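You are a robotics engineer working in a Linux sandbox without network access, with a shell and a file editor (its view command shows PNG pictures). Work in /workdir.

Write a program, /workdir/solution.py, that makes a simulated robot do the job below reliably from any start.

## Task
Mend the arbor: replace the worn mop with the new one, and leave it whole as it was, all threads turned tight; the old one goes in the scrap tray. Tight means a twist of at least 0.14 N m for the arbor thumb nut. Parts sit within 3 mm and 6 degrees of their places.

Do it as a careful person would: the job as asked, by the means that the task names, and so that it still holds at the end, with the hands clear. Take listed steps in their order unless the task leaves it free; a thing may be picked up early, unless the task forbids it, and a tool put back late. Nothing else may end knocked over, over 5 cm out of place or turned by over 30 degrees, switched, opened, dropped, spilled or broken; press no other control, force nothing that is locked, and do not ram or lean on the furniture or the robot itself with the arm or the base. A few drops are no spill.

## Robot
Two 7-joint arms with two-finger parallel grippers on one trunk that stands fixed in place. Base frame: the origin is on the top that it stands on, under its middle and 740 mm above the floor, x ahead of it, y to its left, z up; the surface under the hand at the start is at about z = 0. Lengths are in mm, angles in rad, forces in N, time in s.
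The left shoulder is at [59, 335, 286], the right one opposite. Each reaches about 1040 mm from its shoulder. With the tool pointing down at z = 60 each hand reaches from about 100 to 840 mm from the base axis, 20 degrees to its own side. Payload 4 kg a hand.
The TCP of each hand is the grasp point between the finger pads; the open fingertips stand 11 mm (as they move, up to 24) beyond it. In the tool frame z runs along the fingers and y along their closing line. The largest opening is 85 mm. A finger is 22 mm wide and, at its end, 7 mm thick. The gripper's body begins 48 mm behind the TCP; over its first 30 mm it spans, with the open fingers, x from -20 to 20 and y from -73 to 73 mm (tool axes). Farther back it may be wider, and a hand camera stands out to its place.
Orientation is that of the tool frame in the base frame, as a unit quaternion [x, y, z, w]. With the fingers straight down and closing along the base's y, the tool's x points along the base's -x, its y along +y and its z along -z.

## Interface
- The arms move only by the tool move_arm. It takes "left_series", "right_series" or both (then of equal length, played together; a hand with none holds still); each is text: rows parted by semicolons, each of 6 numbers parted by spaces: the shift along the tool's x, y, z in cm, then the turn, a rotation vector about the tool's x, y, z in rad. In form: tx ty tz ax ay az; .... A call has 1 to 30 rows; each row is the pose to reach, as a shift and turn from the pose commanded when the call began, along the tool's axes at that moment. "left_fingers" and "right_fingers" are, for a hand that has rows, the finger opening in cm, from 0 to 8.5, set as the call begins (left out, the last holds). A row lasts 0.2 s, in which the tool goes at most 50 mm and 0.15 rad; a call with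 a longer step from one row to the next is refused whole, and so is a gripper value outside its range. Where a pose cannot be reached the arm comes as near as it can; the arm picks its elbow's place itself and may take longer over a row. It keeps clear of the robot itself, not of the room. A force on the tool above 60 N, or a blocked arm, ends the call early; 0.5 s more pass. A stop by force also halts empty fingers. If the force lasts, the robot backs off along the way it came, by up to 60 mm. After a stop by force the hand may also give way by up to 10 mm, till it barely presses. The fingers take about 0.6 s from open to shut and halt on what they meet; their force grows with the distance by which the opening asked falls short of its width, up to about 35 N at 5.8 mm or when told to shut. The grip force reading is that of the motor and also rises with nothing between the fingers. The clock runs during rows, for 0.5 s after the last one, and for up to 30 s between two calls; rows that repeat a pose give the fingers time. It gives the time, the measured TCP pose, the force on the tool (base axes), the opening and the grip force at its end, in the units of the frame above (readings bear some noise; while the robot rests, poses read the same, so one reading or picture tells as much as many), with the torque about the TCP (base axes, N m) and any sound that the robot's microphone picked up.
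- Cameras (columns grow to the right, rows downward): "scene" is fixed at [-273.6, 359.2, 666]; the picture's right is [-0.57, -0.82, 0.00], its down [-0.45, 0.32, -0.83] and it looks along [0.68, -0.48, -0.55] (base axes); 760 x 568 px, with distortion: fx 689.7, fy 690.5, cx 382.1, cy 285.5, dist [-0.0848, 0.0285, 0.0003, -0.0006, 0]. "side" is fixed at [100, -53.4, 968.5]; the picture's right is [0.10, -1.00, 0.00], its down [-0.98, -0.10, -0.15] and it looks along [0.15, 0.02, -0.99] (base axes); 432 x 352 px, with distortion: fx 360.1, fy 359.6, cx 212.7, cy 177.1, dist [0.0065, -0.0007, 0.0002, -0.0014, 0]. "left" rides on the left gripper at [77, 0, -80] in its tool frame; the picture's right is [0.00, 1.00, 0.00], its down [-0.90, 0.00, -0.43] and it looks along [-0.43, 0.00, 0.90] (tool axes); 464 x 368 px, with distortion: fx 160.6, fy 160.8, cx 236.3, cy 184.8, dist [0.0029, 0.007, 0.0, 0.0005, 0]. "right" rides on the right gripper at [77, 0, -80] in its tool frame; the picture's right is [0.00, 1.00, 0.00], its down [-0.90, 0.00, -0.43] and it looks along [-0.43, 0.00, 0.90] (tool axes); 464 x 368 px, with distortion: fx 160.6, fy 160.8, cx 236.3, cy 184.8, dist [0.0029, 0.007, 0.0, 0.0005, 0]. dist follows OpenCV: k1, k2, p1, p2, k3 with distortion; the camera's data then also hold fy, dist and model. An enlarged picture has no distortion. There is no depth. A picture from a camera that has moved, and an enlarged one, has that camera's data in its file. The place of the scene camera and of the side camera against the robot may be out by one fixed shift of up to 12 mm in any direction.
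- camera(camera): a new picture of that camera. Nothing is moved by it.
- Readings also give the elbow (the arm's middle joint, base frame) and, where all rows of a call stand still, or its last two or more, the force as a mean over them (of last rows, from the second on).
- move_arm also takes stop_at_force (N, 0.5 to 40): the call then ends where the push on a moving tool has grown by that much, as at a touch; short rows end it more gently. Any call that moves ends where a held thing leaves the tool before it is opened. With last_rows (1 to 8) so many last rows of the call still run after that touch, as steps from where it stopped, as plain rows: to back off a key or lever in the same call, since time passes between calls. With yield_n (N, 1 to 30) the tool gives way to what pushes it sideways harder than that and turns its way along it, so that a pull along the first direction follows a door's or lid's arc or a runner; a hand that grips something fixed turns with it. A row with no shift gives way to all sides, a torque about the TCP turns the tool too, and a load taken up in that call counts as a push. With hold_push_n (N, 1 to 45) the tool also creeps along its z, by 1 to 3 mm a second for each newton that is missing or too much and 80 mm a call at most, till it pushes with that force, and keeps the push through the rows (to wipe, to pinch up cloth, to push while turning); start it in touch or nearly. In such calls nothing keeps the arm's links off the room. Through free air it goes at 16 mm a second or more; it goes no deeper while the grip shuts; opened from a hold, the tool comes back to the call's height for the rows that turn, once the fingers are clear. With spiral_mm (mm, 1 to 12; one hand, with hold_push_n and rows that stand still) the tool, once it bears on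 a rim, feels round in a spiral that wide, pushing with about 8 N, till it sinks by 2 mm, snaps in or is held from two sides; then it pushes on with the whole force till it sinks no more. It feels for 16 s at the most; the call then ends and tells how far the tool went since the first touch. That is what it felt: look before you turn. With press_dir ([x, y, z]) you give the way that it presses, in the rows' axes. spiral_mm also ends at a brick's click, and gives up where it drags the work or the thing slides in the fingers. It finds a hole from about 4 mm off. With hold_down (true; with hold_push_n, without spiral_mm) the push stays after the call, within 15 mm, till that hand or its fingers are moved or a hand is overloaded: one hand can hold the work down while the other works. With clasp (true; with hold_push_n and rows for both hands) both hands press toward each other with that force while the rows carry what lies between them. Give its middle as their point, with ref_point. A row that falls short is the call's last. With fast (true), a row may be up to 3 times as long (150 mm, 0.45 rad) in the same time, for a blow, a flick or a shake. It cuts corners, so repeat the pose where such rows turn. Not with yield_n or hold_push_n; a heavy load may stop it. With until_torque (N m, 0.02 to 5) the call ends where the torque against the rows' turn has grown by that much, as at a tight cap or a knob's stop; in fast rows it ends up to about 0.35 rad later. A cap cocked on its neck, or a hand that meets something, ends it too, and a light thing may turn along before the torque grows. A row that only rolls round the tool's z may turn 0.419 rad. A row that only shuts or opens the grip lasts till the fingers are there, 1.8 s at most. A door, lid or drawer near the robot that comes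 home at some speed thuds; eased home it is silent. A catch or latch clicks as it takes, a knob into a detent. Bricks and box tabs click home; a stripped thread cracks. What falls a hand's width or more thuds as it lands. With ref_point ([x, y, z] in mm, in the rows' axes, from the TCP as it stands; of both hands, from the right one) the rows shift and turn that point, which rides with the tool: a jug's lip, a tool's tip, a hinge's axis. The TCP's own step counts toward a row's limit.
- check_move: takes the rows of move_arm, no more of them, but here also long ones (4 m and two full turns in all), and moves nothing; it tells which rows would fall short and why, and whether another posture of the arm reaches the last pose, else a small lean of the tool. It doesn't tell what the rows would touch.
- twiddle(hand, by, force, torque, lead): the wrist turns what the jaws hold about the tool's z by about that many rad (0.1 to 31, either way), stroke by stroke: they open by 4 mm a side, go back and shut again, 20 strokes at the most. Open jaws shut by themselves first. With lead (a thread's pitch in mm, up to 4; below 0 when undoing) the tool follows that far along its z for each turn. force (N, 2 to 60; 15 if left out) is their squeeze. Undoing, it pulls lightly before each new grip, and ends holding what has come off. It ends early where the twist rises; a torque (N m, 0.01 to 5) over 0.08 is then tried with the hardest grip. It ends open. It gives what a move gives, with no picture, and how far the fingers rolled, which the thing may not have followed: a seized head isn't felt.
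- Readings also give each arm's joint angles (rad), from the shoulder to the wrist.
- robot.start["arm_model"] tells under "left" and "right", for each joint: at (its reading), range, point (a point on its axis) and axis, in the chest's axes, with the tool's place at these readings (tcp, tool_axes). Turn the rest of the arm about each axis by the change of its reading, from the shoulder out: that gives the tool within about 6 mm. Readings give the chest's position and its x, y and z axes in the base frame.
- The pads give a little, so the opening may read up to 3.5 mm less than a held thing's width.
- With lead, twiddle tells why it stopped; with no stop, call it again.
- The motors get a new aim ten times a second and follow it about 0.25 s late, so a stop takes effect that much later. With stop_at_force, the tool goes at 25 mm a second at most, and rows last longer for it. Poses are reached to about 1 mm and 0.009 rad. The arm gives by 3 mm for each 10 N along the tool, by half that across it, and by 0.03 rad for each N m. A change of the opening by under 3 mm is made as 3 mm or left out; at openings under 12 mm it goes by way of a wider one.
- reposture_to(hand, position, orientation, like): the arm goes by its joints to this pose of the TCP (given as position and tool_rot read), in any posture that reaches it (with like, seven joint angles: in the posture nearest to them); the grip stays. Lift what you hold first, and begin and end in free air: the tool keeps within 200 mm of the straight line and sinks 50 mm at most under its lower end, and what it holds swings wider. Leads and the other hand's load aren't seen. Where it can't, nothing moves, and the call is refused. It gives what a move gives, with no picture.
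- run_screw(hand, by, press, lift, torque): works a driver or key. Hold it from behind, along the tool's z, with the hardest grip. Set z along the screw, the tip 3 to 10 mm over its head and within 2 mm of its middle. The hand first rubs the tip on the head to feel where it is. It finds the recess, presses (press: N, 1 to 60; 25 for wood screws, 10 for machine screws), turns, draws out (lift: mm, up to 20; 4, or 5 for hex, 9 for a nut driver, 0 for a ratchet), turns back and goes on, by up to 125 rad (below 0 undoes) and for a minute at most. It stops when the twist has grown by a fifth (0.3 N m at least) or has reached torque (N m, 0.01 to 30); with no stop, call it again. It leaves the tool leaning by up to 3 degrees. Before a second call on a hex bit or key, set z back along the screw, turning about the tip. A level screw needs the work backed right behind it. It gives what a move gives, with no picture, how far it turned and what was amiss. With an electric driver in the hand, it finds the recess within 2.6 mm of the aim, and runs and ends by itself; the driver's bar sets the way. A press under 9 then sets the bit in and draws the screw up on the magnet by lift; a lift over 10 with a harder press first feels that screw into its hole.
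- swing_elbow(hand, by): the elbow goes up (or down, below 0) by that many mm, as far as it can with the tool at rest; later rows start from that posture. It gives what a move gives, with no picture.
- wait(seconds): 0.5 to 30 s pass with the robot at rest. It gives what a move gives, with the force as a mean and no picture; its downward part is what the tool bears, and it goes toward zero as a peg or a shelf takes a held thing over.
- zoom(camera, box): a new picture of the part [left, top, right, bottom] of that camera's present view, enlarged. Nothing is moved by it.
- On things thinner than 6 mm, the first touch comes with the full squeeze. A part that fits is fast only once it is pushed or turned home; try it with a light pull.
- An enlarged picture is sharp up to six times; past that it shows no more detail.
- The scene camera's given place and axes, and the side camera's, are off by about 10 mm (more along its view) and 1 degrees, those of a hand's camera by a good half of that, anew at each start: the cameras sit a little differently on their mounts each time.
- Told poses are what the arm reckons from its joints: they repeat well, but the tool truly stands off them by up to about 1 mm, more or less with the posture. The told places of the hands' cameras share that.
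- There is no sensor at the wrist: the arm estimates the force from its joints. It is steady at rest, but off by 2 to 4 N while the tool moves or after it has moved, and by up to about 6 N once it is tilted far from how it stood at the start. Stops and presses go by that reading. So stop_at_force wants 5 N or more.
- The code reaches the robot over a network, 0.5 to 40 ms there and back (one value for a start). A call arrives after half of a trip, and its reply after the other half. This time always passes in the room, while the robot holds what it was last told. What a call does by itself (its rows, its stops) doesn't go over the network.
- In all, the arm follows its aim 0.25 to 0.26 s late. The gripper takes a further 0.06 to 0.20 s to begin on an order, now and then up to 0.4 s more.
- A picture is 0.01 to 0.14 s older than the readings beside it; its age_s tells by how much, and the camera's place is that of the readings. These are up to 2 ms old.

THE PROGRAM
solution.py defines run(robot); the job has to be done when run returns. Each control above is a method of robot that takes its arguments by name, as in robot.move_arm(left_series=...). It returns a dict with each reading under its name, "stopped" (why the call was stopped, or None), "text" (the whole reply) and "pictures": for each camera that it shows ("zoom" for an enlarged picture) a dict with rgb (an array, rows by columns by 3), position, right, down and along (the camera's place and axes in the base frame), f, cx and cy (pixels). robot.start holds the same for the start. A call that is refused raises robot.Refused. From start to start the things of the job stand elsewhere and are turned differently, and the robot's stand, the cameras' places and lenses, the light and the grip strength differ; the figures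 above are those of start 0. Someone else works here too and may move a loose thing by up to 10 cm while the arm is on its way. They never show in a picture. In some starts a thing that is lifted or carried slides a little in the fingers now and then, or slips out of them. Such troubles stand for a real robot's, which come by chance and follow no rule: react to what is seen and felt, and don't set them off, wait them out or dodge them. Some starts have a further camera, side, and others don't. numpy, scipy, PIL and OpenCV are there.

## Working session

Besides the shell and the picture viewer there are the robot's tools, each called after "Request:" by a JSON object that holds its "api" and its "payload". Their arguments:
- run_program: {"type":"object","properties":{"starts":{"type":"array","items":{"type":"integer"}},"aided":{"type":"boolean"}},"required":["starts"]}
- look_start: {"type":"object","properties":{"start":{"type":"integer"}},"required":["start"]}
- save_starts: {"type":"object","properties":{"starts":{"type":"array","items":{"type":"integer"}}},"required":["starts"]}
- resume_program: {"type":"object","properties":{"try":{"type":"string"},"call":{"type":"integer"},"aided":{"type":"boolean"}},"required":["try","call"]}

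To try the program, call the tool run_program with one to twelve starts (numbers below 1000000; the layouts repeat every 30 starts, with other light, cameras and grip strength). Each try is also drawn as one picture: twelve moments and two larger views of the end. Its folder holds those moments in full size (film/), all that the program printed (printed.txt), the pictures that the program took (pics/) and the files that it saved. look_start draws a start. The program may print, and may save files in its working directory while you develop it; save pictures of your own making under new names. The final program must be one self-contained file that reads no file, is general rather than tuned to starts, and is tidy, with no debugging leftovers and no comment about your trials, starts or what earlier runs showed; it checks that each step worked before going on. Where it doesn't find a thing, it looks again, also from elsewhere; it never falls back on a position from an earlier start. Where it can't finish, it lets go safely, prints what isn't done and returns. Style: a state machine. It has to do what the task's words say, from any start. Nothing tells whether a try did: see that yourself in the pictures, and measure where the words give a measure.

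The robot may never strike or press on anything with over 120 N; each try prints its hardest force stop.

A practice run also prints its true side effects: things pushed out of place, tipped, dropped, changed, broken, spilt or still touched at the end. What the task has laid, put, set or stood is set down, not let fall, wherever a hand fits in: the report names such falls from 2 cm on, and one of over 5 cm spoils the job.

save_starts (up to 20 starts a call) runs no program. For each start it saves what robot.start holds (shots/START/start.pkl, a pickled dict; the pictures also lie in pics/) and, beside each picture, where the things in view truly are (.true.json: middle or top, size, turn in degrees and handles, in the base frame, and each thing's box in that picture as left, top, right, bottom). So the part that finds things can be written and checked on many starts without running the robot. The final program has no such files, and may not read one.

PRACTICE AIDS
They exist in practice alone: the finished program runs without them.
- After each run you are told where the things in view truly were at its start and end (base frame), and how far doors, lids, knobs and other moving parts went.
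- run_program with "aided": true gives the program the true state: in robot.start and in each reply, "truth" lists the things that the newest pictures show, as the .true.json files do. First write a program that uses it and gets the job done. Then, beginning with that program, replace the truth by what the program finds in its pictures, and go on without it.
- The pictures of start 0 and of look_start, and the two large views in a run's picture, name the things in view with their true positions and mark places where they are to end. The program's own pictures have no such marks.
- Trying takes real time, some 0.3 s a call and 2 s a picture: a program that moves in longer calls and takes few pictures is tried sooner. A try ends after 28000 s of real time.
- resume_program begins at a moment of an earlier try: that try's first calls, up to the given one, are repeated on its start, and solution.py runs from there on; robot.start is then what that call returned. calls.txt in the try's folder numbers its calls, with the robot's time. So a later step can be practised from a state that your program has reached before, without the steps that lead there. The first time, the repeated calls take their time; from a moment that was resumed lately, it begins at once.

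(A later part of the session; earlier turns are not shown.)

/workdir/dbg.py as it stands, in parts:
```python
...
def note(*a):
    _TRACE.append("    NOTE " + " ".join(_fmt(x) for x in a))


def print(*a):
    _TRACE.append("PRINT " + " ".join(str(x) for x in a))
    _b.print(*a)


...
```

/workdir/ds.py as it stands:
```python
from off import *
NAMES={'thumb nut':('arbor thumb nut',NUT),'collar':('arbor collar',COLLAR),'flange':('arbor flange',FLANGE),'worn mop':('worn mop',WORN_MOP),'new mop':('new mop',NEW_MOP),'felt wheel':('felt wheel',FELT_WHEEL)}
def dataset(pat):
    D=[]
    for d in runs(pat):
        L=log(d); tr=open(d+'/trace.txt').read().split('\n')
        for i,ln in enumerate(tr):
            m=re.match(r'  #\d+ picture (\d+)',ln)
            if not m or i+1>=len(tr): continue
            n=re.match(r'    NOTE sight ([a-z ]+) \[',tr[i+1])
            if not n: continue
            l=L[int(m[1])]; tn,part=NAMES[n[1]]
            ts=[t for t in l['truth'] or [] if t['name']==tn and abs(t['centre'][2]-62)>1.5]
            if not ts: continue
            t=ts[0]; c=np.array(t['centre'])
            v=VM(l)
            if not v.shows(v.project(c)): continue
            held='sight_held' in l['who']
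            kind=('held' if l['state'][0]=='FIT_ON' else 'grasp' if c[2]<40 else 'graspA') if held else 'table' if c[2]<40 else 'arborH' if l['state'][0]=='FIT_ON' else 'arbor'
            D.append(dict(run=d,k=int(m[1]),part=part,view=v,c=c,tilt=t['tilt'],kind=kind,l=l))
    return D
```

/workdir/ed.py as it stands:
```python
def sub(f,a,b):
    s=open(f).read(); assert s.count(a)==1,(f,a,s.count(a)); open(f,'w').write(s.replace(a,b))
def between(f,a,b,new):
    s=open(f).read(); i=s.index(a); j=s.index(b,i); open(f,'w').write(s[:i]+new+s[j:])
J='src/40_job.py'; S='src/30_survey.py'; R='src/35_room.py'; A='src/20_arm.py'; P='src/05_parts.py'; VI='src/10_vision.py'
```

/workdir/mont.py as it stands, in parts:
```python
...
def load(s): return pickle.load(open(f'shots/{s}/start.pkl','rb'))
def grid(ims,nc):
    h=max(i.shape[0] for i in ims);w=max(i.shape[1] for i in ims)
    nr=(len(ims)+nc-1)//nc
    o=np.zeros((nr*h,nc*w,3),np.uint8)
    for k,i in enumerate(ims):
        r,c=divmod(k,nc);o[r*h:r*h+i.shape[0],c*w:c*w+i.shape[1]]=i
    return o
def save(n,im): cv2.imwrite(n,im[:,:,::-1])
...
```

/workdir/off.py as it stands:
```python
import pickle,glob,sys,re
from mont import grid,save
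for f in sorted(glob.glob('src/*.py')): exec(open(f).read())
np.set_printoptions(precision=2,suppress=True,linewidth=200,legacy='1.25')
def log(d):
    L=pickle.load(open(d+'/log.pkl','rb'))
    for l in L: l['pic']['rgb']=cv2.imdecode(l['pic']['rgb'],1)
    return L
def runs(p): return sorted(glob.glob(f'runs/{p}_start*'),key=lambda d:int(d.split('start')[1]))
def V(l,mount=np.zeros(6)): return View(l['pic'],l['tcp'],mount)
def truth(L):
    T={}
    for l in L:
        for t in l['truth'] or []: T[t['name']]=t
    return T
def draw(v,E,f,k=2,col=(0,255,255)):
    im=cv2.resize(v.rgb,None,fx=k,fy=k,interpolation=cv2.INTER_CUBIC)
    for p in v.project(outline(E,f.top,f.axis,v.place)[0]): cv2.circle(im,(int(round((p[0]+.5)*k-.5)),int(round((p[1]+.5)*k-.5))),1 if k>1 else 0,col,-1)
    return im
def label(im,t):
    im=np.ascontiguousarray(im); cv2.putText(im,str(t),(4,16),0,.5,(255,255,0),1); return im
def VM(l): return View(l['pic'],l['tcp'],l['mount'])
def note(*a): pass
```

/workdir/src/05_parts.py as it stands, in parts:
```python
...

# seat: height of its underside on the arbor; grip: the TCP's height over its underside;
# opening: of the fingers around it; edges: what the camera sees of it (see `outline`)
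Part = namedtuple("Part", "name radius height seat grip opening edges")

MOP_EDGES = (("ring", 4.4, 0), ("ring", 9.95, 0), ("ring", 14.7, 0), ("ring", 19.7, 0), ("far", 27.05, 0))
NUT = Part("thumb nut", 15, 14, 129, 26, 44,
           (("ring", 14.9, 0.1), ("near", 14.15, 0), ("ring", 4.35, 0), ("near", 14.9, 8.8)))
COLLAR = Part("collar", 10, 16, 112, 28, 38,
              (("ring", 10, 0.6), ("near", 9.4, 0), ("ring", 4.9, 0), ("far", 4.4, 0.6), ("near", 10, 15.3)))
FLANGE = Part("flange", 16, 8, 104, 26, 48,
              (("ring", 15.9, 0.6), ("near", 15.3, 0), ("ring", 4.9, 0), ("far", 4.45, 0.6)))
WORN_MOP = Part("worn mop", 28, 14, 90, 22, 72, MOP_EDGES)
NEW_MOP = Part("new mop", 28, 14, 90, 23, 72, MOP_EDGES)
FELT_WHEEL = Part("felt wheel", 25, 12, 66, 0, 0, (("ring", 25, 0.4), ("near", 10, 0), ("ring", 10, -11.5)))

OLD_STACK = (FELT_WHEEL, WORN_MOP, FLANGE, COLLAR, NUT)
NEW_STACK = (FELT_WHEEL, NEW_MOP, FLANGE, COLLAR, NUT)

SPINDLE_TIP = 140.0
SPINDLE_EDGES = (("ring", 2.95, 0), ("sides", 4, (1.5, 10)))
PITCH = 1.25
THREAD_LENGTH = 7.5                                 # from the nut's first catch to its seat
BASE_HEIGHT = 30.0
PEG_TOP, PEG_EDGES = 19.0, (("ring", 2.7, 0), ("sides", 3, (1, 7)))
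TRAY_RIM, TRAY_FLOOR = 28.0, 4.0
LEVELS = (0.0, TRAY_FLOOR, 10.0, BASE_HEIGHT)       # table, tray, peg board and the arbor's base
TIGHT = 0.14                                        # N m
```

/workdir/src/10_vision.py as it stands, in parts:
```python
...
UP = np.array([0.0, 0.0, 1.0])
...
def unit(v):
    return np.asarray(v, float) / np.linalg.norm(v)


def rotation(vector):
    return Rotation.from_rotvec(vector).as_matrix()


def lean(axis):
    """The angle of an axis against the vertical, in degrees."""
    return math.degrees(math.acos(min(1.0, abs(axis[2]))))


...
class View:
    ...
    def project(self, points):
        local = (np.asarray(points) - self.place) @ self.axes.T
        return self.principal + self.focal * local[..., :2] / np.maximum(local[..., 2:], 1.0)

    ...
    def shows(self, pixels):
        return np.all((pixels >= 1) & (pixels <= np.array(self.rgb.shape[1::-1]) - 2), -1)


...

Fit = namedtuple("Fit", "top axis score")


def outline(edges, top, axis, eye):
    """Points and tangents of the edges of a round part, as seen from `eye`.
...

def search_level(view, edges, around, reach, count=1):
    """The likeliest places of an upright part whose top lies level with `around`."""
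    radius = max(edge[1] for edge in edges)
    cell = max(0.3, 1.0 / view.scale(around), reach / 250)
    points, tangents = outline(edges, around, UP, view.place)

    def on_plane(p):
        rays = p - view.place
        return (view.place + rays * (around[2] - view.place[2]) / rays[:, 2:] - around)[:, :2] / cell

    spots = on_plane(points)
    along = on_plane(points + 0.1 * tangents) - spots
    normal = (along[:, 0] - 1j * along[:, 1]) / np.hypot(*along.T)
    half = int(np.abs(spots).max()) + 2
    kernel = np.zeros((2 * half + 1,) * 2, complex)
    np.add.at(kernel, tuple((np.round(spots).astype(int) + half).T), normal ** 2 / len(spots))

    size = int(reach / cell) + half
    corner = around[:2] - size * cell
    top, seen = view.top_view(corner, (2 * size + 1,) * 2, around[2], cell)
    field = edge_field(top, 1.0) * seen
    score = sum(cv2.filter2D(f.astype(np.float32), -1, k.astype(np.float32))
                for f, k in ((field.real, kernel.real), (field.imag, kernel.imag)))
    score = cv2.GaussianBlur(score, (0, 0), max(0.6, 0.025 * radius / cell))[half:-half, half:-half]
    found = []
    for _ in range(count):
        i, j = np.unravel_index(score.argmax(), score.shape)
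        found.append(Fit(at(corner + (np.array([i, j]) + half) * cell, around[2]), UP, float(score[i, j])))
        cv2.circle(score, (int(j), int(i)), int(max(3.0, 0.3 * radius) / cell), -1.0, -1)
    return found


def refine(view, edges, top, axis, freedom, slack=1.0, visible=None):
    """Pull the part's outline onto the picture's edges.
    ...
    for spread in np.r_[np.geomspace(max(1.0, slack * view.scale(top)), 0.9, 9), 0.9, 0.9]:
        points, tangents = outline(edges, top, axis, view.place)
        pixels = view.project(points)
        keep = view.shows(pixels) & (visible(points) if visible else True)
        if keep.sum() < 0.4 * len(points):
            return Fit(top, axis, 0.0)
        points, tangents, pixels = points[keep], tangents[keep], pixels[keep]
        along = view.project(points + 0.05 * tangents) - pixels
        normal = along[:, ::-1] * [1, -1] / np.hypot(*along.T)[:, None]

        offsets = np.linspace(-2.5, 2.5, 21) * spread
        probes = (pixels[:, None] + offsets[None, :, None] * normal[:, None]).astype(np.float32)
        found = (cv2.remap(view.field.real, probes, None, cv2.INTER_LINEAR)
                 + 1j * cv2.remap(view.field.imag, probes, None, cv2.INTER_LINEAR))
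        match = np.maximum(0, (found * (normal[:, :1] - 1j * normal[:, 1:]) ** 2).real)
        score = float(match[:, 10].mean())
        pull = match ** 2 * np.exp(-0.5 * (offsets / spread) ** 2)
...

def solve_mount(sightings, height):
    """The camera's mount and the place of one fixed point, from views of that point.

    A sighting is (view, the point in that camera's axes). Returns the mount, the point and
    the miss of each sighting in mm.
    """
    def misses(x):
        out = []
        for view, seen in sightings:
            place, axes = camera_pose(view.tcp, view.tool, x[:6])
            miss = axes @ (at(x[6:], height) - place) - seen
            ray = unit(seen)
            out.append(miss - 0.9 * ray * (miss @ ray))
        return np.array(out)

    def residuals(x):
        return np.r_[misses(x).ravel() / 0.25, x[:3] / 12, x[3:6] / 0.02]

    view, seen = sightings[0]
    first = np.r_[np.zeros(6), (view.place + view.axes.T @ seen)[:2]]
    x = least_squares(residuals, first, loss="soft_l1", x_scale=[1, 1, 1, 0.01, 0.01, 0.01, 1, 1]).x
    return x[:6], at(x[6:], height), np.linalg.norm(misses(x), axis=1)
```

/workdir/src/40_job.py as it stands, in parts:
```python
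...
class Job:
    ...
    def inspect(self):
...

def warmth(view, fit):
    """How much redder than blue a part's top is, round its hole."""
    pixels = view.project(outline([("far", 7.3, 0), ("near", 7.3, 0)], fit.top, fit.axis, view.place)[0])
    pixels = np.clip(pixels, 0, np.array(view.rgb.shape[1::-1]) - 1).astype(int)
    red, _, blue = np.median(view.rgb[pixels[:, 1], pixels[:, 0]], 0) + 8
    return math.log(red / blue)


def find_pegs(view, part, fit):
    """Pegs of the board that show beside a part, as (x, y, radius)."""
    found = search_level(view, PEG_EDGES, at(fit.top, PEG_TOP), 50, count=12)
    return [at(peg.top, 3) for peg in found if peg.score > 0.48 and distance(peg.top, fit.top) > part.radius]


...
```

```bash
cd /workdir; grep -v '^  #' runs/016_start3/trace.txt | tail -22 | cut -c1-150; grep -B2 -A22 'MOVED arbor flange' runs/016_start1/trace.txt | cut -c1-200 | head -50
```

```text
PRINT collar: the arbor has moved
STATE FIND_ARBOR collar after 234
    NOTE arbor [176.48  77.47  30.  ] ([177.84  76.11 112.  ] [0. 0. 1.] 0.56) ([177.51  76.01 112.95] [ 0. -0.  1.] 0.68)
STATE FIT_ON collar after 242
    NOTE sight flange [177.84  76.11 112.  ] 0.46 ([177.08  74.93 119.15] [-0. -0.  1.] 0.55) -0.10
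PRINT collar: the arbor has moved
STATE FIND_ARBOR collar after 245
    NOTE arbor [176.49  77.48  30.  ] ([177.51  75.78 112.  ] [0. 0. 1.] 0.54) ([177.27  75.73 113.57] [ 0. -0.  1.] 0.65)
STATE FIT_ON collar after 253
    NOTE sight flange [177.51  75.78 112.  ] 0.45 ([176.8   75.15 119.2 ] [-0. -0.  1.] 0.53) -0.09
PRINT collar: the arbor has moved
STATE FIND_ARBOR collar after 256
    NOTE arbor [176.5   77.48  30.  ] ([177.53  76.12 112.  ] [0. 0. 1.] 0.53) ([177.33  75.77 113.88] [ 0. -0.  1.] 0.63)
STATE FIT_ON collar after 264
    NOTE sight flange [177.53  76.12 112.  ] 0.47 ([176.79  75.17 119.29] [-0. -0.  1.] 0.56) -0.09
PRINT collar: the arbor has moved
STATE FIND_ARBOR collar after 267
    NOTE arbor [176.49  77.47  30.  ] ([177.51  76.11 112.  ] [0. 0. 1.] 0.56) ([177.26  75.67 113.92] [ 0. -0.  1.] 0.66)
STATE FIT_ON collar after 275
    NOTE sight flange [177.51  76.11 112.  ] 0.46 ([176.8   75.   119.88] [-0. -0.  1.] 0.55) -0.09
PRINT collar: the arbor has moved
PRINT not done ['felt wheel', 'new mop', 'flange']
  #130 t235.2 move  [329.5, 32.9, 200.3] yaw 28.7 lean 0.2 F [1.8, -0.8, -0.4] Mz 0.04 gap 31.2 36.7 j7 2.695   [('fla', [329.0, 33.0, 178.0], -110.0, 0)]
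STATE SET_DOWN flange after 130
MOVED arbor flange [329.0, 33.0, 178.0] -> [386.0, 196.0, 12.0] tilt 149
  #131 t237.0 move  [413.3, 245.9, 199.8] yaw -0.0 lean 0.4 F [2.1, -2.9, 1.0] Mz 0.18 gap 0.0 29.3 j7 2.152 STOP stopped in row 7 (right hand): the held thing left the tool; the commanded pose is now
STATE LOST flange after 131
  #132 t239.2 move {'right_fingers': 8.5} [329.7, 33.3, 200.1] yaw 28.9 lean 0.2 F [3.4, -0.8, 1.2] Mz 0.01 gap 85.2 0.1 j7 2.7   
  #133 t240.1 move {'right_fingers': 8.5} [329.8, 33.7, 199.9] yaw 28.8 lean 0.2 F [3.3, -1.0, 1.2] Mz -0.01 gap 85.2 0.1 j7 2.698   
  #134 picture 16 [199, 153, 277, 214]
    NOTE sight flange [329.65  33.78 112.  ] 0.33 ([326.19  38.84 107.29] [-0.  0.  1.] 0.35) 0.56
PRINT flange: it slipped out
STATE SEARCH flange after 134
  #135 t241.7 move {'right_fingers': 8.5} [300.6, 30.9, 300.5] yaw -0.1 lean 0.3 F [4.1, -1.0, 2.2] Mz 0.08 gap 85.2 0.1 j7 2.18   
  #136 t242.6 move {'right_fingers': 8.5} [300.6, 30.9, 300.1] yaw 0.0 lean 0.3 F [4.1, -1.1, 2.1] Mz 0.07 gap 85.2 0.1 j7 2.182   
  #137 picture 17 [0, 0, 260, 210]
  #138 picture 18 [204, 0, 464, 210]
    NOTE blot [385.11 197.1   12.  ] 126.61
  #139 t244.3 move {'right_fingers': 4.8} [384.6, 197.4, 199.2] yaw -0.0 lean 0.3 F [2.6, -1.8, 0.0] Mz 0.28 gap 48.4 0.1 j7 2.159   
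  #140 t250.4 move {'stop_at_force': 12, 'right_fingers': 4.8} [384.8, 197.3, 67.2] yaw 0.0 lean 0.4 F [2.8, -0.2, 2.1] Mz 0.09 gap 48.4 0.1 j7 2.171   
  #141 t251.3 move {'right_fingers': 4.8} [384.9, 197.1, 66.9] yaw -0.0 lean 0.3 F [2.9, -0.2, 2.3] Mz 0.1 gap 48.4 0.1 j7 2.171   
  #142 picture 19 [197, 166, 279, 231]
    NOTE sight flange [385.11 197.1   12.  ] 0.31 ([386.87 195.57  14.66] [-0.  0.  1.] 0.34) -0.08
    NOTE blot [339.36 165.27  12.  ] 96.26
  #143 t252.5 move  [384.6, 196.3, 200.7] yaw -0.1 lean 0.1 F [3.2, -0.9, 1.8] Mz 0.16 gap 48.4 0.0 j7 2.157   
  #144 t253.6 move {'right_fingers': 4.8} [339.2, 165.1, 200.5] yaw -0.0 lean 0.1 F [3.4, -1.2, 1.6] Mz 0.13 gap 48.4 0.0 j7 2.115   
  #145 t259.5 move {'stop_at_force': 12, 'right_fingers': 4.8} [339.1, 165.2, 66.7] yaw -0.0 lean 0.1 F [1.8, -2.0, 3.5] Mz 0.04 gap 48.4 0.0 j7 2.138   
```

```bash
cd /workdir; cat > t14.py <<'EOF'
from off import *
L=log('runs/016_start3'); ims=[]
l=[l for l in L if 'sight_stack' in l['who'] and l['state'][0]=='FIT_ON'][-1]; v=VM(l)
top=np.array([177.6,76.,112]); g=search_level(v,FLANGE.edges,top,14)[0]
for fr in (0,10):
    f=refine(v,FLANGE.edges,g.top,UP,(8,8,fr,0),1.2); print(f); ims.append(draw(v,FLANGE.edges,f,1))
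ims.append(v.rgb)
L=log('runs/016_start1'); ims.append(L[19]['pic']['rgb'])
save('pics/a.png',grid(ims,2)) if 0 else None
import inspect,mont; print(inspect.getsource(mont))
cv2.imwrite('pics/a.png',np.vstack([np.hstack([cv2.resize(i,(464,368)) for i in ims[k:k+2]]) for k in(0,2)])[...,::-1])
EOF
python t14.py
```

```text
Fit(top=array([177.71,  76.1 , 112.  ]), axis=array([ 0., -0.,  1.]), score=0.6508849682517389)
Fit(top=array([176.8 ,  75.  , 119.87]), axis=array([-0., -0.,  1.]), score=0.5458419421217944)
import pickle,numpy as np,cv2,sys
def load(s): return pickle.load(open(f'shots/{s}/start.pkl','rb'))
def grid(ims,nc):
    h=max(i.shape[0] for i in ims);w=max(i.shape[1] for i in ims)
    nr=(len(ims)+nc-1)//nc
    o=np.zeros((nr*h,nc*w,3),np.uint8)
    for k,i in enumerate(ims):
        r,c=divmod(k,nc);o[r*h:r*h+i.shape[0],c*w:c*w+i.shape[1]]=i
    return o
def save(n,im): cv2.imwrite(n,im[:,:,::-1])
if __name__=='__main__':
    for nm,rg in (('a',range(0,15)),('b',range(15,30))):
        ims=[]
        for s in rg:
            im=cv2.resize(load(s)['pictures']['scene']['rgb'],None,fx=.65,fy=.65,interpolation=cv2.INTER_AREA).copy()
            cv2.putText(im,str(s),(5,25),0,.8,(255,255,0),2);ims.append(im)
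        save(f'pics/scene_{nm}.png',grid(ims,4))
        ims=[]
        for s in rg:
            im=load(s)['pictures']['left']['rgb'].copy()
            cv2.putText(im,str(s),(5,25),0,.8,(255,255,0),2);ims.append(im)
        save(f'pics/left_{nm}.png',grid(ims,4))
```

View /workdir/pics/a.png

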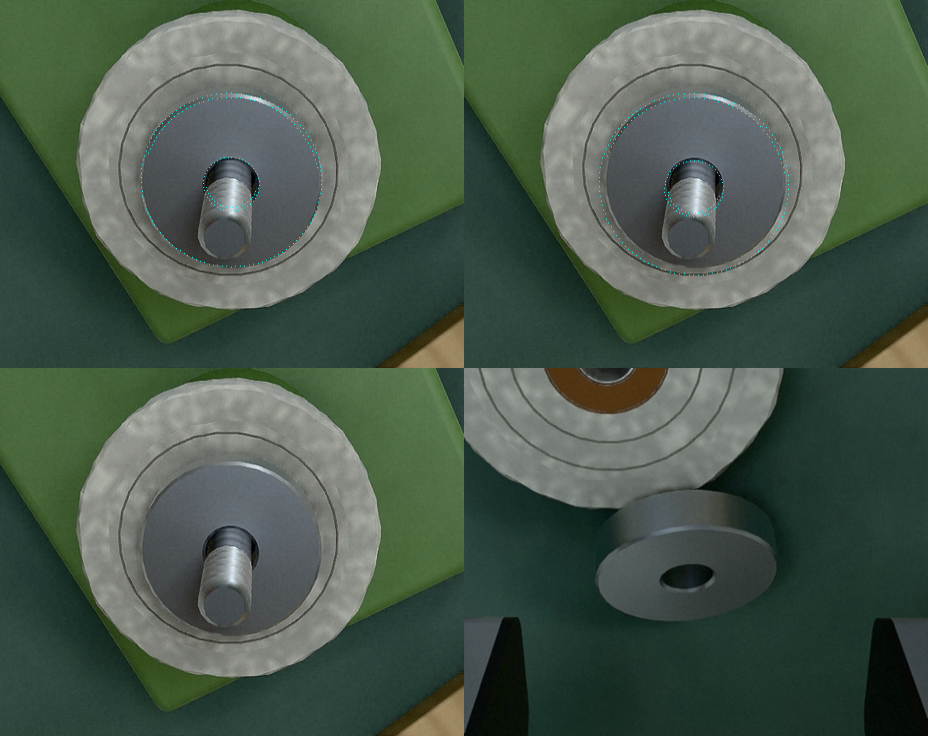

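```bash
cd /workdir; cat > e2.py <<'EOF'
from ed import *
between(P,'# seat: height','OLD_STACK','''# seat: height of its underside on the arbor; grip: the TCP's height over its underside;
# opening: of the fingers around it; warm: whether it is brown or yellow round its hole;
# edges: what the camera sees of its top (see `outline`); wall: and more of it from aslant
Part = namedtuple("Part", "name radius height seat grip opening warm edges wall")


def wall(radius, top, bottom):
    return ("sides", radius, (top, bottom)), ("near", radius, bottom)


MOP_EDGES = (("ring", 4.4, 0), ("ring", 9.95, 0), ("ring", 14.7, 0), ("ring", 19.7, 0), ("far", 27.05, 0))
NUT = Part("thumb nut", 15, 14, 129, 26, 44, True,
           (("ring", 14.9, 0.1), ("near", 14.15, 0), ("ring", 4.35, 0), ("near", 14.9, 8.8)),
           wall(14.9, 0.5, 8.8)[:1])
NUT_UNDERSIDE = (("ring", 8, 0.3), ("ring", 4.35, 0), ("near", 8, 5.2), ("ring", 14.9, 5.3), *wall(14.9, 5.7, 14))
COLLAR = Part("collar", 10, 16, 112, 28, 38, False,
              (("ring", 10, 0.6), ("near", 9.4, 0), ("ring", 4.9, 0), ("far", 4.4, 0.6), ("near", 10, 15.3)),
              wall(10, 0.6, 15.3)[:1])
FLANGE = Part("flange", 16, 8, 104, 26, 48, False,
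              (("ring", 15.9, 0.6), ("near", 15.3, 0), ("ring", 4.9, 0), ("far", 4.45, 0.6)), wall(15.9, 0.6, 7.4))
WORN_MOP = Part("worn mop", 28, 14, 90, 22, 72, True, MOP_EDGES, ())
NEW_MOP = Part("new mop", 28, 14, 90, 23, 72, True, MOP_EDGES, ())
FELT_WHEEL = Part("felt wheel", 25, 12, 66, 0, 0, True, (("ring", 25, 0.4), ("near", 10, 0), ("ring", 10, -11.5)), ())

''')
sub(P,'''LEVELS = (0.0, TRAY_FLOOR, 10.0, BASE_HEIGHT)       # table, tray, peg board and the arbor's base''','''LEVELS = (0.0, 10.0, BASE_HEIGHT)                   # the table, the peg board and the arbor's base''')
sub(VI,'''    """The angle of an axis against the vertical, in degrees."""
    return math.degrees(math.acos(min(1.0, abs(axis[2]))))''','''    """The angle of an axis against the vertical, in degrees."""
    return math.degrees(math.acos(np.clip(axis[2], -1, 1)))''')
sub(VI,'''def search_level(view, edges, around, reach, count=1):
    """The likeliest places of an upright part whose top lies level with `around`."""''','''def search_level(view, edges, around, reach, count=1, axis=UP):
    """The likeliest places of a part with a given axis whose top lies level with `around`."""''')
sub(VI,'outline(edges, around, UP, view.place)','outline(edges, around, axis, view.place)')
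sub(VI,'''    normal = (along[:, 0] - 1j * along[:, 1]) / np.hypot(*along.T)
''','''    normal = (along[:, 0] - 1j * along[:, 1]) / (np.hypot(*along.T) + 1e-9)
''')
sub(VI,'around[2]), UP, float(score[i, j])))','around[2]), axis, float(score[i, j])))')
sub(VI,'[1, -1] / np.hypot(*along.T)[:, None]','[1, -1] / (np.hypot(*along.T)[:, None] + 1e-9)')
sub(VI,'''def solve_mount(''','''def best(fits):
    return max(fits, key=lambda fit: fit.score)


def fit_upright(view, edges, around):
    """An upright part whose top is close to `around`."""
    guess = search_level(view, edges, around, 14)[0]
    level = refine(view, edges, guess.top, UP, (8, 8, 0, 0))
    return best(refine(view, edges, top, UP, (8, 8, 10, 0), slack) for top, slack in ((level.top, 0.4), (guess.top, 1.2)))


def fit_aslant(view, edges, middle, height):
    """A part that lies anyhow about `middle`; the fit is of the face that shows."""
    axes = [rotation(UP * math.tau * i / count) @ rotation([0, tilt, 0]) @ UP
            for tilt, count in ((0.3, 6), (0.65, 10), (1.1, 14), (1.57, 18)) for i in range(count)]
    guesses = [search_level(view, edges, middle + axis * height / 2, 14, axis=axis)[0]
               for axis in axes if axis @ unit(view.place - middle) > -0.1]
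    guesses.sort(key=lambda fit: -fit.score)
    return best(refine(view, edges, guess.top, guess.axis, (8, 8, 10, 0.3), slack=1.2) for guess in guesses[:6])


def warmth(view, fit):
    """How much redder than blue a part's face is, round its hole."""
    pixels = view.project(outline([("ring", 6.5, 0)], fit.top, fit.axis, view.place)[0])
    pixels = np.clip(pixels, 0, np.array(view.rgb.shape[1::-1]) - 1).astype(int)
    red, _, blue = np.median(view.rgb[pixels[:, 1], pixels[:, 0]], 0) + 8
    return math.log(red / blue)


def fit_part(view, part, middle, anyhow):
    """A part close to `middle`, or None. Unless it may lie `anyhow`, it is taken to be upright."""
    faces = [(part.edges, part.wall, 1)] + [(NUT_UNDERSIDE, (), -1)] * (anyhow and part is NUT)
    found = []
    for edges, more, sign in faces:
        fits = [fit_upright(view, edges, middle + UP * part.height / 2)]
        if anyhow:
            aslant = fit_aslant(view, edges + more, middle, part.height)
            fits += [aslant._replace(score=aslant.score - 0.04)] * (lean(aslant.axis) > 6)
        note("fits", part.name, sign, [(round(f.score, 2), round(lean(f.axis)), round(warmth(view, f), 2)) for f in fits])
        found += [fit if sign > 0 else turned_over(part, fit) for fit in fits
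                  if fit.score > GOOD_FIT and (warmth(view, fit) > 0.5) == part.warm]
    return best(found) if found else None


def turned_over(part, fit):
    return Fit(fit.top - part.height * fit.axis, -fit.axis, fit.score)


def middle_of(part, fit):
    return fit.top - fit.axis * part.height / 2


def solve_mount(''')
sub(VI,'''Fit = namedtuple("Fit", "top axis score")
''','''Fit = namedtuple("Fit", "top axis score")
GOOD_FIT = 0.5
SEEN_HIGH = 0.8                                     # blurred edges make a part look this much nearer
''')
between(J,'LEANS =','FIRM =','')
between(J,'def warmth','def find_pegs','')
EOF
python e2.py; cat > t15.py <<'EOF'
from ds import *
import time,off
N=[]
off.note=lambda *a:N.append(a[2:])
D=[e for e in dataset('016') if e['kind'] in('table','held')]
for e in D[::2]:
    N.clear(); t=time.time(); f=fit_part(e['view'],e['part'],e['c'],True)
    print(e['run'][-1],e['k'],e['part'].name,e['kind'],e['tilt'],'->',f and (round(lean(f.axis)),middle_of(e['part'],f)-e['c']),N,'%.1fs'%(time.time()-t))
l=log('runs/015_start6')
for k,x in enumerate(l):
    t=[t for t in x['truth'] or [] if t['name']=='arbor thumb nut' and t['tilt']>170 and t['centre'][2]<20]
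    if t and 'sight' in x['who'] and 'sight_stack' not in x['who']:
        N.clear(); f=fit_part(VM(x),NUT,np.array(t[0]['centre'],float),True); print(k,f and (lean(f.axis),middle_of(NUT,f)-t[0]['centre']),N)
EOF
python t15.py
```

```text
0 15 thumb nut table 0 -> (0, array([-0.2 , -0.73,  1.18])) [(1, [(0.81, 0, 2.26)]), (-1, [(0.52, 0, 2.27), (0.53, 15, 2.18)])] 1.3s
0 19 flange table 0 -> (0, array([-0.8 , -0.89,  0.65])) [(1, [(0.91, 0, 0.3)])] 0.6s
0 26 new mop table 14 -> (14, array([ 0.13, -0.58,  0.79])) [(1, [(0.48, 0, 1.26), (0.8, 14, 1.32)])] 0.9s
0 30 new mop held 0 -> (0, array([ 0.24, -0.15, -0.35])) [(1, [(0.88, 0, 1.59), (0.53, 8, 1.59)])] 1.0s
0 35 flange table 0 -> (0, array([-0.79, -1.06,  0.59])) [(1, [(0.91, 0, 0.3)])] 0.6s
0 40 collar table 0 -> (0, array([-1.16, -0.95,  0.79])) [(1, [(0.88, 0, 0.25)])] 0.6s
0 45 thumb nut table 0 -> (0, array([-0.28, -0.31,  1.19])) [(1, [(0.8, 0, 2.22)]), (-1, [(0.52, 0, 2.21), (0.54, 16, 2.23)])] 1.3s
0 52 worn mop table 0 -> (0, array([-0.3 , -0.58, -0.13])) [(1, [(0.87, 0, 1.16)])] 0.9s
1 14 collar table 0 -> (0, array([-0.06,  0.94,  1.05])) [(1, [(0.84, 0, -0.41)])] 0.7s
1 23 flange table 151 -> (28, array([0.57, 0.65, 1.22])) [(1, [(0.36, 0, -0.07), (0.77, 28, -0.08)])] 0.7s
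1 28 flange table 151 -> (28, array([0.64, 0.51, 1.61])) [(1, [(0.35, 0, -0.08), (0.76, 28, -0.08)])] 0.6s
1 38 flange table 151 -> (28, array([0.6 , 0.71, 1.38])) [(1, [(0.36, 0, -0.08), (0.78, 28, -0.08)])] 0.7s
1 49 flange table 151 -> (28, array([0.35, 0.51, 1.46])) [(1, [(0.37, 0, -0.06), (0.75, 28, -0.07)])] 0.7s
1 58 flange table 151 -> (28, array([0.65, 0.54, 1.37])) [(1, [(0.37, 0, -0.08), (0.75, 28, -0.08)])] 0.7s
1 69 flange table 151 -> (28, array([0.53, 0.53, 1.51])) [(1, [(0.37, 0, -0.08), (0.78, 28, -0.08)])] 0.6s
1 80 flange table 151 -> (28, array([0.78, 0.58, 1.53])) [(1, [(0.38, 0, -0.09), (0.77, 28, -0.1)])] 0.7s
1 89 flange table 151 -> (28, array([0.56, 0.48, 1.3 ])) [(1, [(0.37, 0, -0.09), (0.76, 28, -0.08)])] 0.7s
3 14 collar table 0 -> (0, array([-1.24,  0.26,  1.4 ])) [(1, [(0.9, 0, -0.39)])] 0.7s
3 20 worn mop table 0 -> (0, array([-0.3 , -0.04,  0.73])) [(1, [(0.82, 0, 1.11)])] 1.0s
3 24 new mop table 0 -> (0, array([-0.23, -0.22,  0.42])) [(1, [(0.89, 0, 1.08)])] 1.0s
3 29 flange table 0 -> (0, array([-0.05,  0.09,  0.57])) [(1, [(0.88, 0, 0.01)])] 0.7s
3 34 collar table 0 -> (0, array([-1.29,  0.23,  1.41])) [(1, [(0.89, 0, -0.37)])] 0.6s
4 14 collar table 0 -> (0, array([-0.71,  0.66,  0.86])) [(1, [(0.9, 0, -0.04)])] 0.7s
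4 20 worn mop table 0 -> (0, array([0.37, 0.04, 0.01])) [(1, [(0.9, 0, 1.05)])] 1.0s
4 24 new mop table 0 -> (0, array([-0.39,  0.32,  0.01])) [(1, [(0.84, 0, 1.03)])] 1.0s
4 29 flange table 0 -> (0, array([-0.25,  0.51,  1.11])) [(1, [(0.88, 0, 0.05)])] 0.7s
4 34 collar table 0 -> (0, array([-1.  ,  0.73,  0.63])) [(1, [(0.9, 0, -0.04)])] 0.6s
4 39 thumb nut table 0 -> (0, array([-0.46,  1.3 ,  0.78])) [(1, [(0.79, 0, 2.09)]), (-1, [(0.5, 0, 2.16), (0.53, 18, 2.09)])] 1.4s
4 46 worn mop table 0 -> (0, array([ 0.09, -0.02, -0.21])) [(1, [(0.89, 0, 1.05)])] 1.0s
51 (0.0, array([-0.99, -0.22, -3.26])) [(1, [(0.71, 0, 2.02)]), (-1, [(0.68, 0, 1.77)])]
52 (0.0, array([-0.79, -0.54, -3.18])) [(1, [(0.7, 0, 2.06)]), (-1, [(0.68, 0, 1.8)])]
53 (0.0, array([-0.15, -0.65, -4.17])) [(1, [(0.66, 0, 2.31), (0.64, 90, -0.04)]), (-1, [(0.56, 0, 1.61)])]
```

```bash
cd /workdir; cat > t16.py <<'EOF'
from off import *
L=log('runs/015_start6'); ims=[]
for k in (51,53):
    v=VM(L[k]); c=np.array([t for t in L[k]['truth'] if t['name']=='arbor thumb nut'][0]['centre'],float)
    f=fit_upright(v,NUT_UNDERSIDE,c+7*UP); print(f,c)
    g=lambda im:(np.clip(im/255.,0,1)**.6*255).astype(np.uint8)
    ims+= [g(cv2.resize(v.rgb,None,fx=2,fy=2,interpolation=cv2.INTER_CUBIC)),g(draw(v,NUT_UNDERSIDE,f,2))]
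    p=(v.project(c)*2).astype(int); ims[-2:]=[i[max(0,p[1]-230):p[1]+230,max(0,p[0]-240):p[0]+240] for i in ims[-2:]]
save('pics/a.png',grid(ims,2))
EOF
python t16.py
```

```text
Fit(top=array([414.29, -49.23,  15.27]), axis=array([-0., -0.,  1.]), score=0.6792536751227196) [415. -49.   7.]
Fit(top=array([415.25, -49.63,  14.54]), axis=array([-0., -0.,  1.]), score=0.5633064961773316) [415. -49.   7.]
```

View /workdir/pics/a.png

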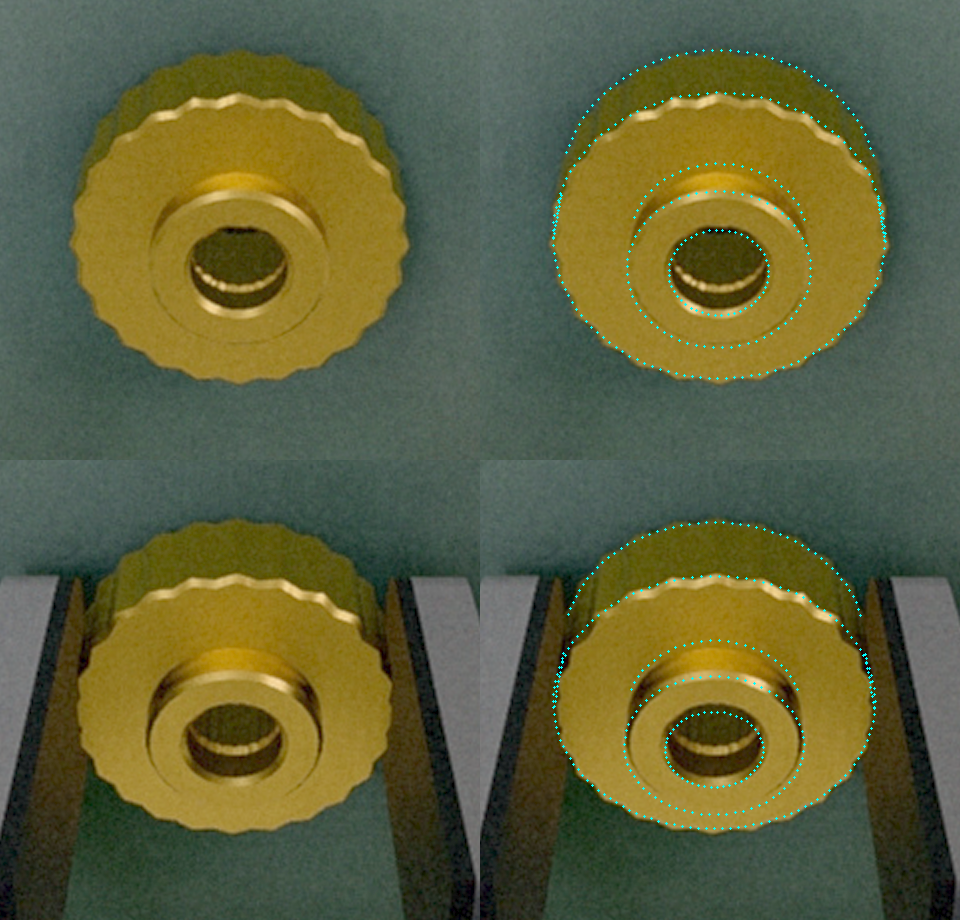

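```bash
cd /workdir; cat > t16.py <<'EOF'
from ds import *
L=log('runs/015_start6')
for k in (51,53):
    v=VM(L[k]); c=np.array([t for t in L[k]['truth'] if t['name']=='arbor thumb nut'][0]['centre'],float)
    band=(("ring",14.9,.1),("near",14.15,0),("near",14.9,8.8))
    f=fit_upright(v,band,c+2*UP); print(f)
    def sc(e): return refine(v,[e],f.top,UP,(0,0,0,0)).score
    for kind,rs in (('ring',np.arange(3.8,5.3,.2)),('near',np.arange(7,8.7,.2))):
        R=[(round(sc((kind,r,d)),2),round(r,1),round(d,1)) for r in rs for d in np.arange(-6,.6,.4)]
        print(sorted(R)[::-1][:6])
    print([round(sc(e),2) for e in band],sc(("ring",4.35,0)))
EOF
python t16.py
```

```text
Fit(top=array([413.99, -49.21,  11.03]), axis=array([ 0., -0.,  1.]), score=0.7590138704336004)
[(0.96, 4.4, -3.6), (0.94, 4.4, -4.0), (0.94, 4.2, -3.6), (0.93, 4.2, -4.0), (0.89, 4.4, -3.2), (0.88, 4.6, -3.6)]
[(0.93, 7.6, -3.2), (0.91, 7.8, -3.6), (0.9, 7.4, -2.4), (0.9, 7.4, -2.8), (0.89, 7.6, -2.8), (0.88, 7.8, -3.2)]
[0.83, 0.5, 0.84] 0.4441194016094827
Fit(top=array([414.88, -49.63,   9.86]), axis=array([-0., -0.,  1.]), score=0.7043013317521133)
[(0.9, 4.4, -3.6), (0.9, 4.4, -4.0), (0.87, 4.2, -4.0), (0.85, 4.2, -3.6), (0.84, 4.8, -4.8), (0.82, 4.8, -4.4)]
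[(0.84, 7.6, -4.8), (0.84, 7.4, -4.4), (0.82, 7.2, -2.8), (0.82, 7.2, -4.4), (0.81, 7.8, -5.2), (0.81, 7.0, -2.4)]
[0.69, 0.66, 0.79] 0.4606766839892811
```

```bash
cd /workdir; python - <<'EOF'
from ed import *
between(P,'NUT_UNDERSIDE =','COLLAR =','''NUT_UNDERSIDE = (("ring", 4.35, 0.4), ("near", 7.7, 0.6), ("ring", 14.9, 4.3), *wall(14.9, 4.7, 13))
''')
EOF
sed -i 's/^for e in D\[::2\]:/for e in [e for e in D+[e for e in dataset("015") if e["kind"] in ("table","held")][::3] if e["part"] is NUT and e["tilt"]<90]:/' t15.py; python t15.py
```

```text
0 15 thumb nut table 0 -> (0, array([-0.2 , -0.73,  1.18])) [(1, [(0.81, 0, 2.26)]), (-1, [(0.65, 0, 2.18), (0.65, 14, 2.22)])] 1.3s
0 45 thumb nut table 0 -> (0, array([-0.28, -0.31,  1.19])) [(1, [(0.8, 0, 2.22)]), (-1, [(0.65, 0, 2.21), (0.65, 15, 2.23)])] 1.3s
0 48 thumb nut held 0 -> (0, array([-0.04, -0.69, -0.75])) [(1, [(0.68, 0, 2.37)]), (-1, [(0.56, 0, 2.33)])] 1.3s
1 12 thumb nut table 0 -> (0, array([-0.74,  0.61,  1.81])) [(1, [(0.81, 0, 2.06)]), (-1, [(0.65, 0, 2.07), (0.65, 17, 2.06)])] 1.3s
3 12 thumb nut table 0 -> (0, array([-0.22,  0.23,  1.01])) [(1, [(0.8, 0, 2.17)]), (-1, [(0.63, 0, 2.16), (0.59, 16, 2.12)])] 1.3s
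4 12 thumb nut table 0 -> (0, array([-0.52,  1.27,  0.87])) [(1, [(0.79, 0, 2.13)]), (-1, [(0.62, 0, 2.13), (0.62, 17, 2.14)])] 1.3s
4 39 thumb nut table 0 -> (0, array([-0.46,  1.3 ,  0.78])) [(1, [(0.79, 0, 2.09)]), (-1, [(0.62, 0, 2.16), (0.64, 17, 2.09)])] 1.3s
4 42 thumb nut held 0 -> (0, array([-0.13, -0.03, -0.1 ])) [(1, [(0.73, 0, 2.15)]), (-1, [(0.58, 0, 2.11)])] 1.3s
0 13 thumb nut table 0 -> (0, array([-0.47, -0.76,  0.91])) [(1, [(0.81, 0, 2.22)]), (-1, [(0.64, 0, 2.28), (0.68, 16, 2.22)])] 1.3s
0 50 thumb nut held 0 -> (0, array([-0.45, -1.33, -1.41])) [(1, [(0.7, 0, 2.32), (0.64, 90, 0.76)]), (-1, [(0.54, 0, 2.33)])] 1.3s
0 59 thumb nut held 0 -> (0, array([-0.47, -1.04, -0.97])) [(1, [(0.71, 0, 2.31)]), (-1, [(0.55, 0, 2.25), (0.54, 87, -0.01)])] 1.3s
1 46 thumb nut table 0 -> (0, array([0.16, 0.59, 0.49])) [(1, [(0.83, 0, 2.05)]), (-1, [(0.65, 0, 1.96), (0.66, 16, 1.96)])] 1.3s
1 56 thumb nut held 0 -> (0, array([ 0.91,  0.97, -1.17])) [(1, [(0.7, 0, 1.95)]), (-1, [(0.54, 0, 1.9), (0.52, 13, 1.95)])] 1.3s
2 62 thumb nut held 0 -> (0, array([-0.38, -0.01, -1.22])) [(1, [(0.67, 0, 2.23), (0.6, 90, 0.31)]), (-1, [(0.53, 0, 2.25)])] 1.3s
5 13 thumb nut table 0 -> (0, array([-3.35,  0.55,  2.4 ])) [(1, [(0.85, 0, 1.8)]), (-1, [(0.67, 0, 1.81), (0.68, 21, 1.85)])] 1.0s
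5 66 thumb nut table 0 -> (0, array([-1.09,  0.23,  0.62])) [(1, [(0.82, 0, 2.09)]), (-1, [(0.65, 0, 2.21), (0.67, 17, 2.1)])] 1.3s
6 13 thumb nut table 0 -> (0, array([-1.15, -0.01,  0.19])) [(1, [(0.79, 0, 2.13)]), (-1, [(0.62, 0, 2.14)])] 1.3s
7 13 thumb nut table 0 -> (0, array([-0.52,  0.05,  0.43])) [(1, [(0.8, 0, 2.06)]), (-1, [(0.66, 0, 2.08), (0.65, 15, 2.14)])] 1.3s
7 49 thumb nut table 0 -> (0, array([-0.35, -0.14,  0.47])) [(1, [(0.8, 0, 2.09)]), (-1, [(0.65, 0, 2.03), (0.64, 16, 2.09)])] 1.3s
7 59 thumb nut held 0 -> (0, array([-0.38,  0.26, -1.37])) [(1, [(0.67, 0, 2.23), (0.55, 89, 0.0)]), (-1, [(0.54, 0, 2.25), (0.53, 39, 2.21)])] 1.2s
51 (180.0, array([-1.16, -0.21,  1.4 ])) [(1, [(0.71, 0, 2.02)]), (-1, [(0.86, 0, 1.81)])]
52 (180.0, array([-0.87, -0.55,  1.31])) [(1, [(0.7, 0, 2.06)]), (-1, [(0.86, 0, 1.8)])]
53 (180.0, array([-0.16, -0.59,  0.07])) [(1, [(0.66, 0, 2.31), (0.64, 90, -0.04)]), (-1, [(0.74, 0, 1.58)])]
```

View /workdir/start0/pics/000_scene.png

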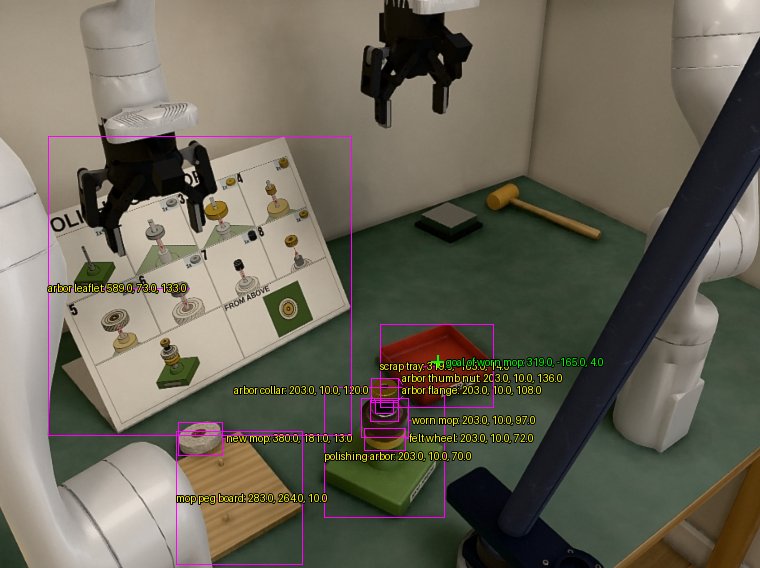

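```bash
cd /workdir; python - <<'EOF'
import json,glob,collections,numpy as np
R=collections.defaultdict(list)
for s in range(30):
    seen={}
    for f in glob.glob(f'shots/{s}/pics/*.true.json'):
        j=json.load(open(f))
        for t in (j if isinstance(j,list) else j.get('things',[])):
            if 'centre' in t: seen[t['name']]=t
    for n,t in seen.items(): R[n].append(t['centre']+list(t.get('size',[0,0,0])))
for n,v in R.items():
    v=np.array(v); print(n,len(v),v[:,:3].min(0),v[:,:3].max(0),v[0,3:])
EOF
```

```text
polishing arbor 30 [171. -90.  70.] [374. 115.  70.] [110. 110. 140.]
felt wheel 30 [171. -90.  72.] [374. 115.  72.] [50. 50. 12.]
new mop 30 [247. 116.   7.] [423. 331.  17.] [56. 56. 14.]
arbor flange 30 [171. -90. 108.] [374. 115. 108.] [32. 32.  8.]
arbor collar 30 [171. -90. 120.] [374. 115. 120.] [20. 20. 16.]
arbor thumb nut 30 [171. -90. 136.] [374. 115. 136.] [30. 30. 14.]
worn mop 30 [171. -90.  97.] [374. 115.  97.] [56. 56. 14.]
arbor leaflet 30 [ 517. -155.  133.] [623. 129. 133.] [420. 193. 265.]
mop peg board 30 [227. 163.  10.] [292. 360.  10.] [270. 156.  19.]
scrap tray 30 [ 260. -270.   14.] [319. -76.  14.] [130. 120.  28.]
stamping block 4 [ 600. -570.   15.] [ 650. -470.   15.] [100. 100.  29.]
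copper wire spool 2 [625. 675.  24.] [675. 675.  24.] [54. 54. 48.]
duster 5 [268. 550.  23.] [318. 649.  23.] [0. 0. 0.]
brass wire spool 2 [610. 760.  24.] [660. 760.  24.] [54. 54. 48.]
brass spacer 3 [192. -27.  84.] [362.  78.  84.] [22. 22. 12.]
```

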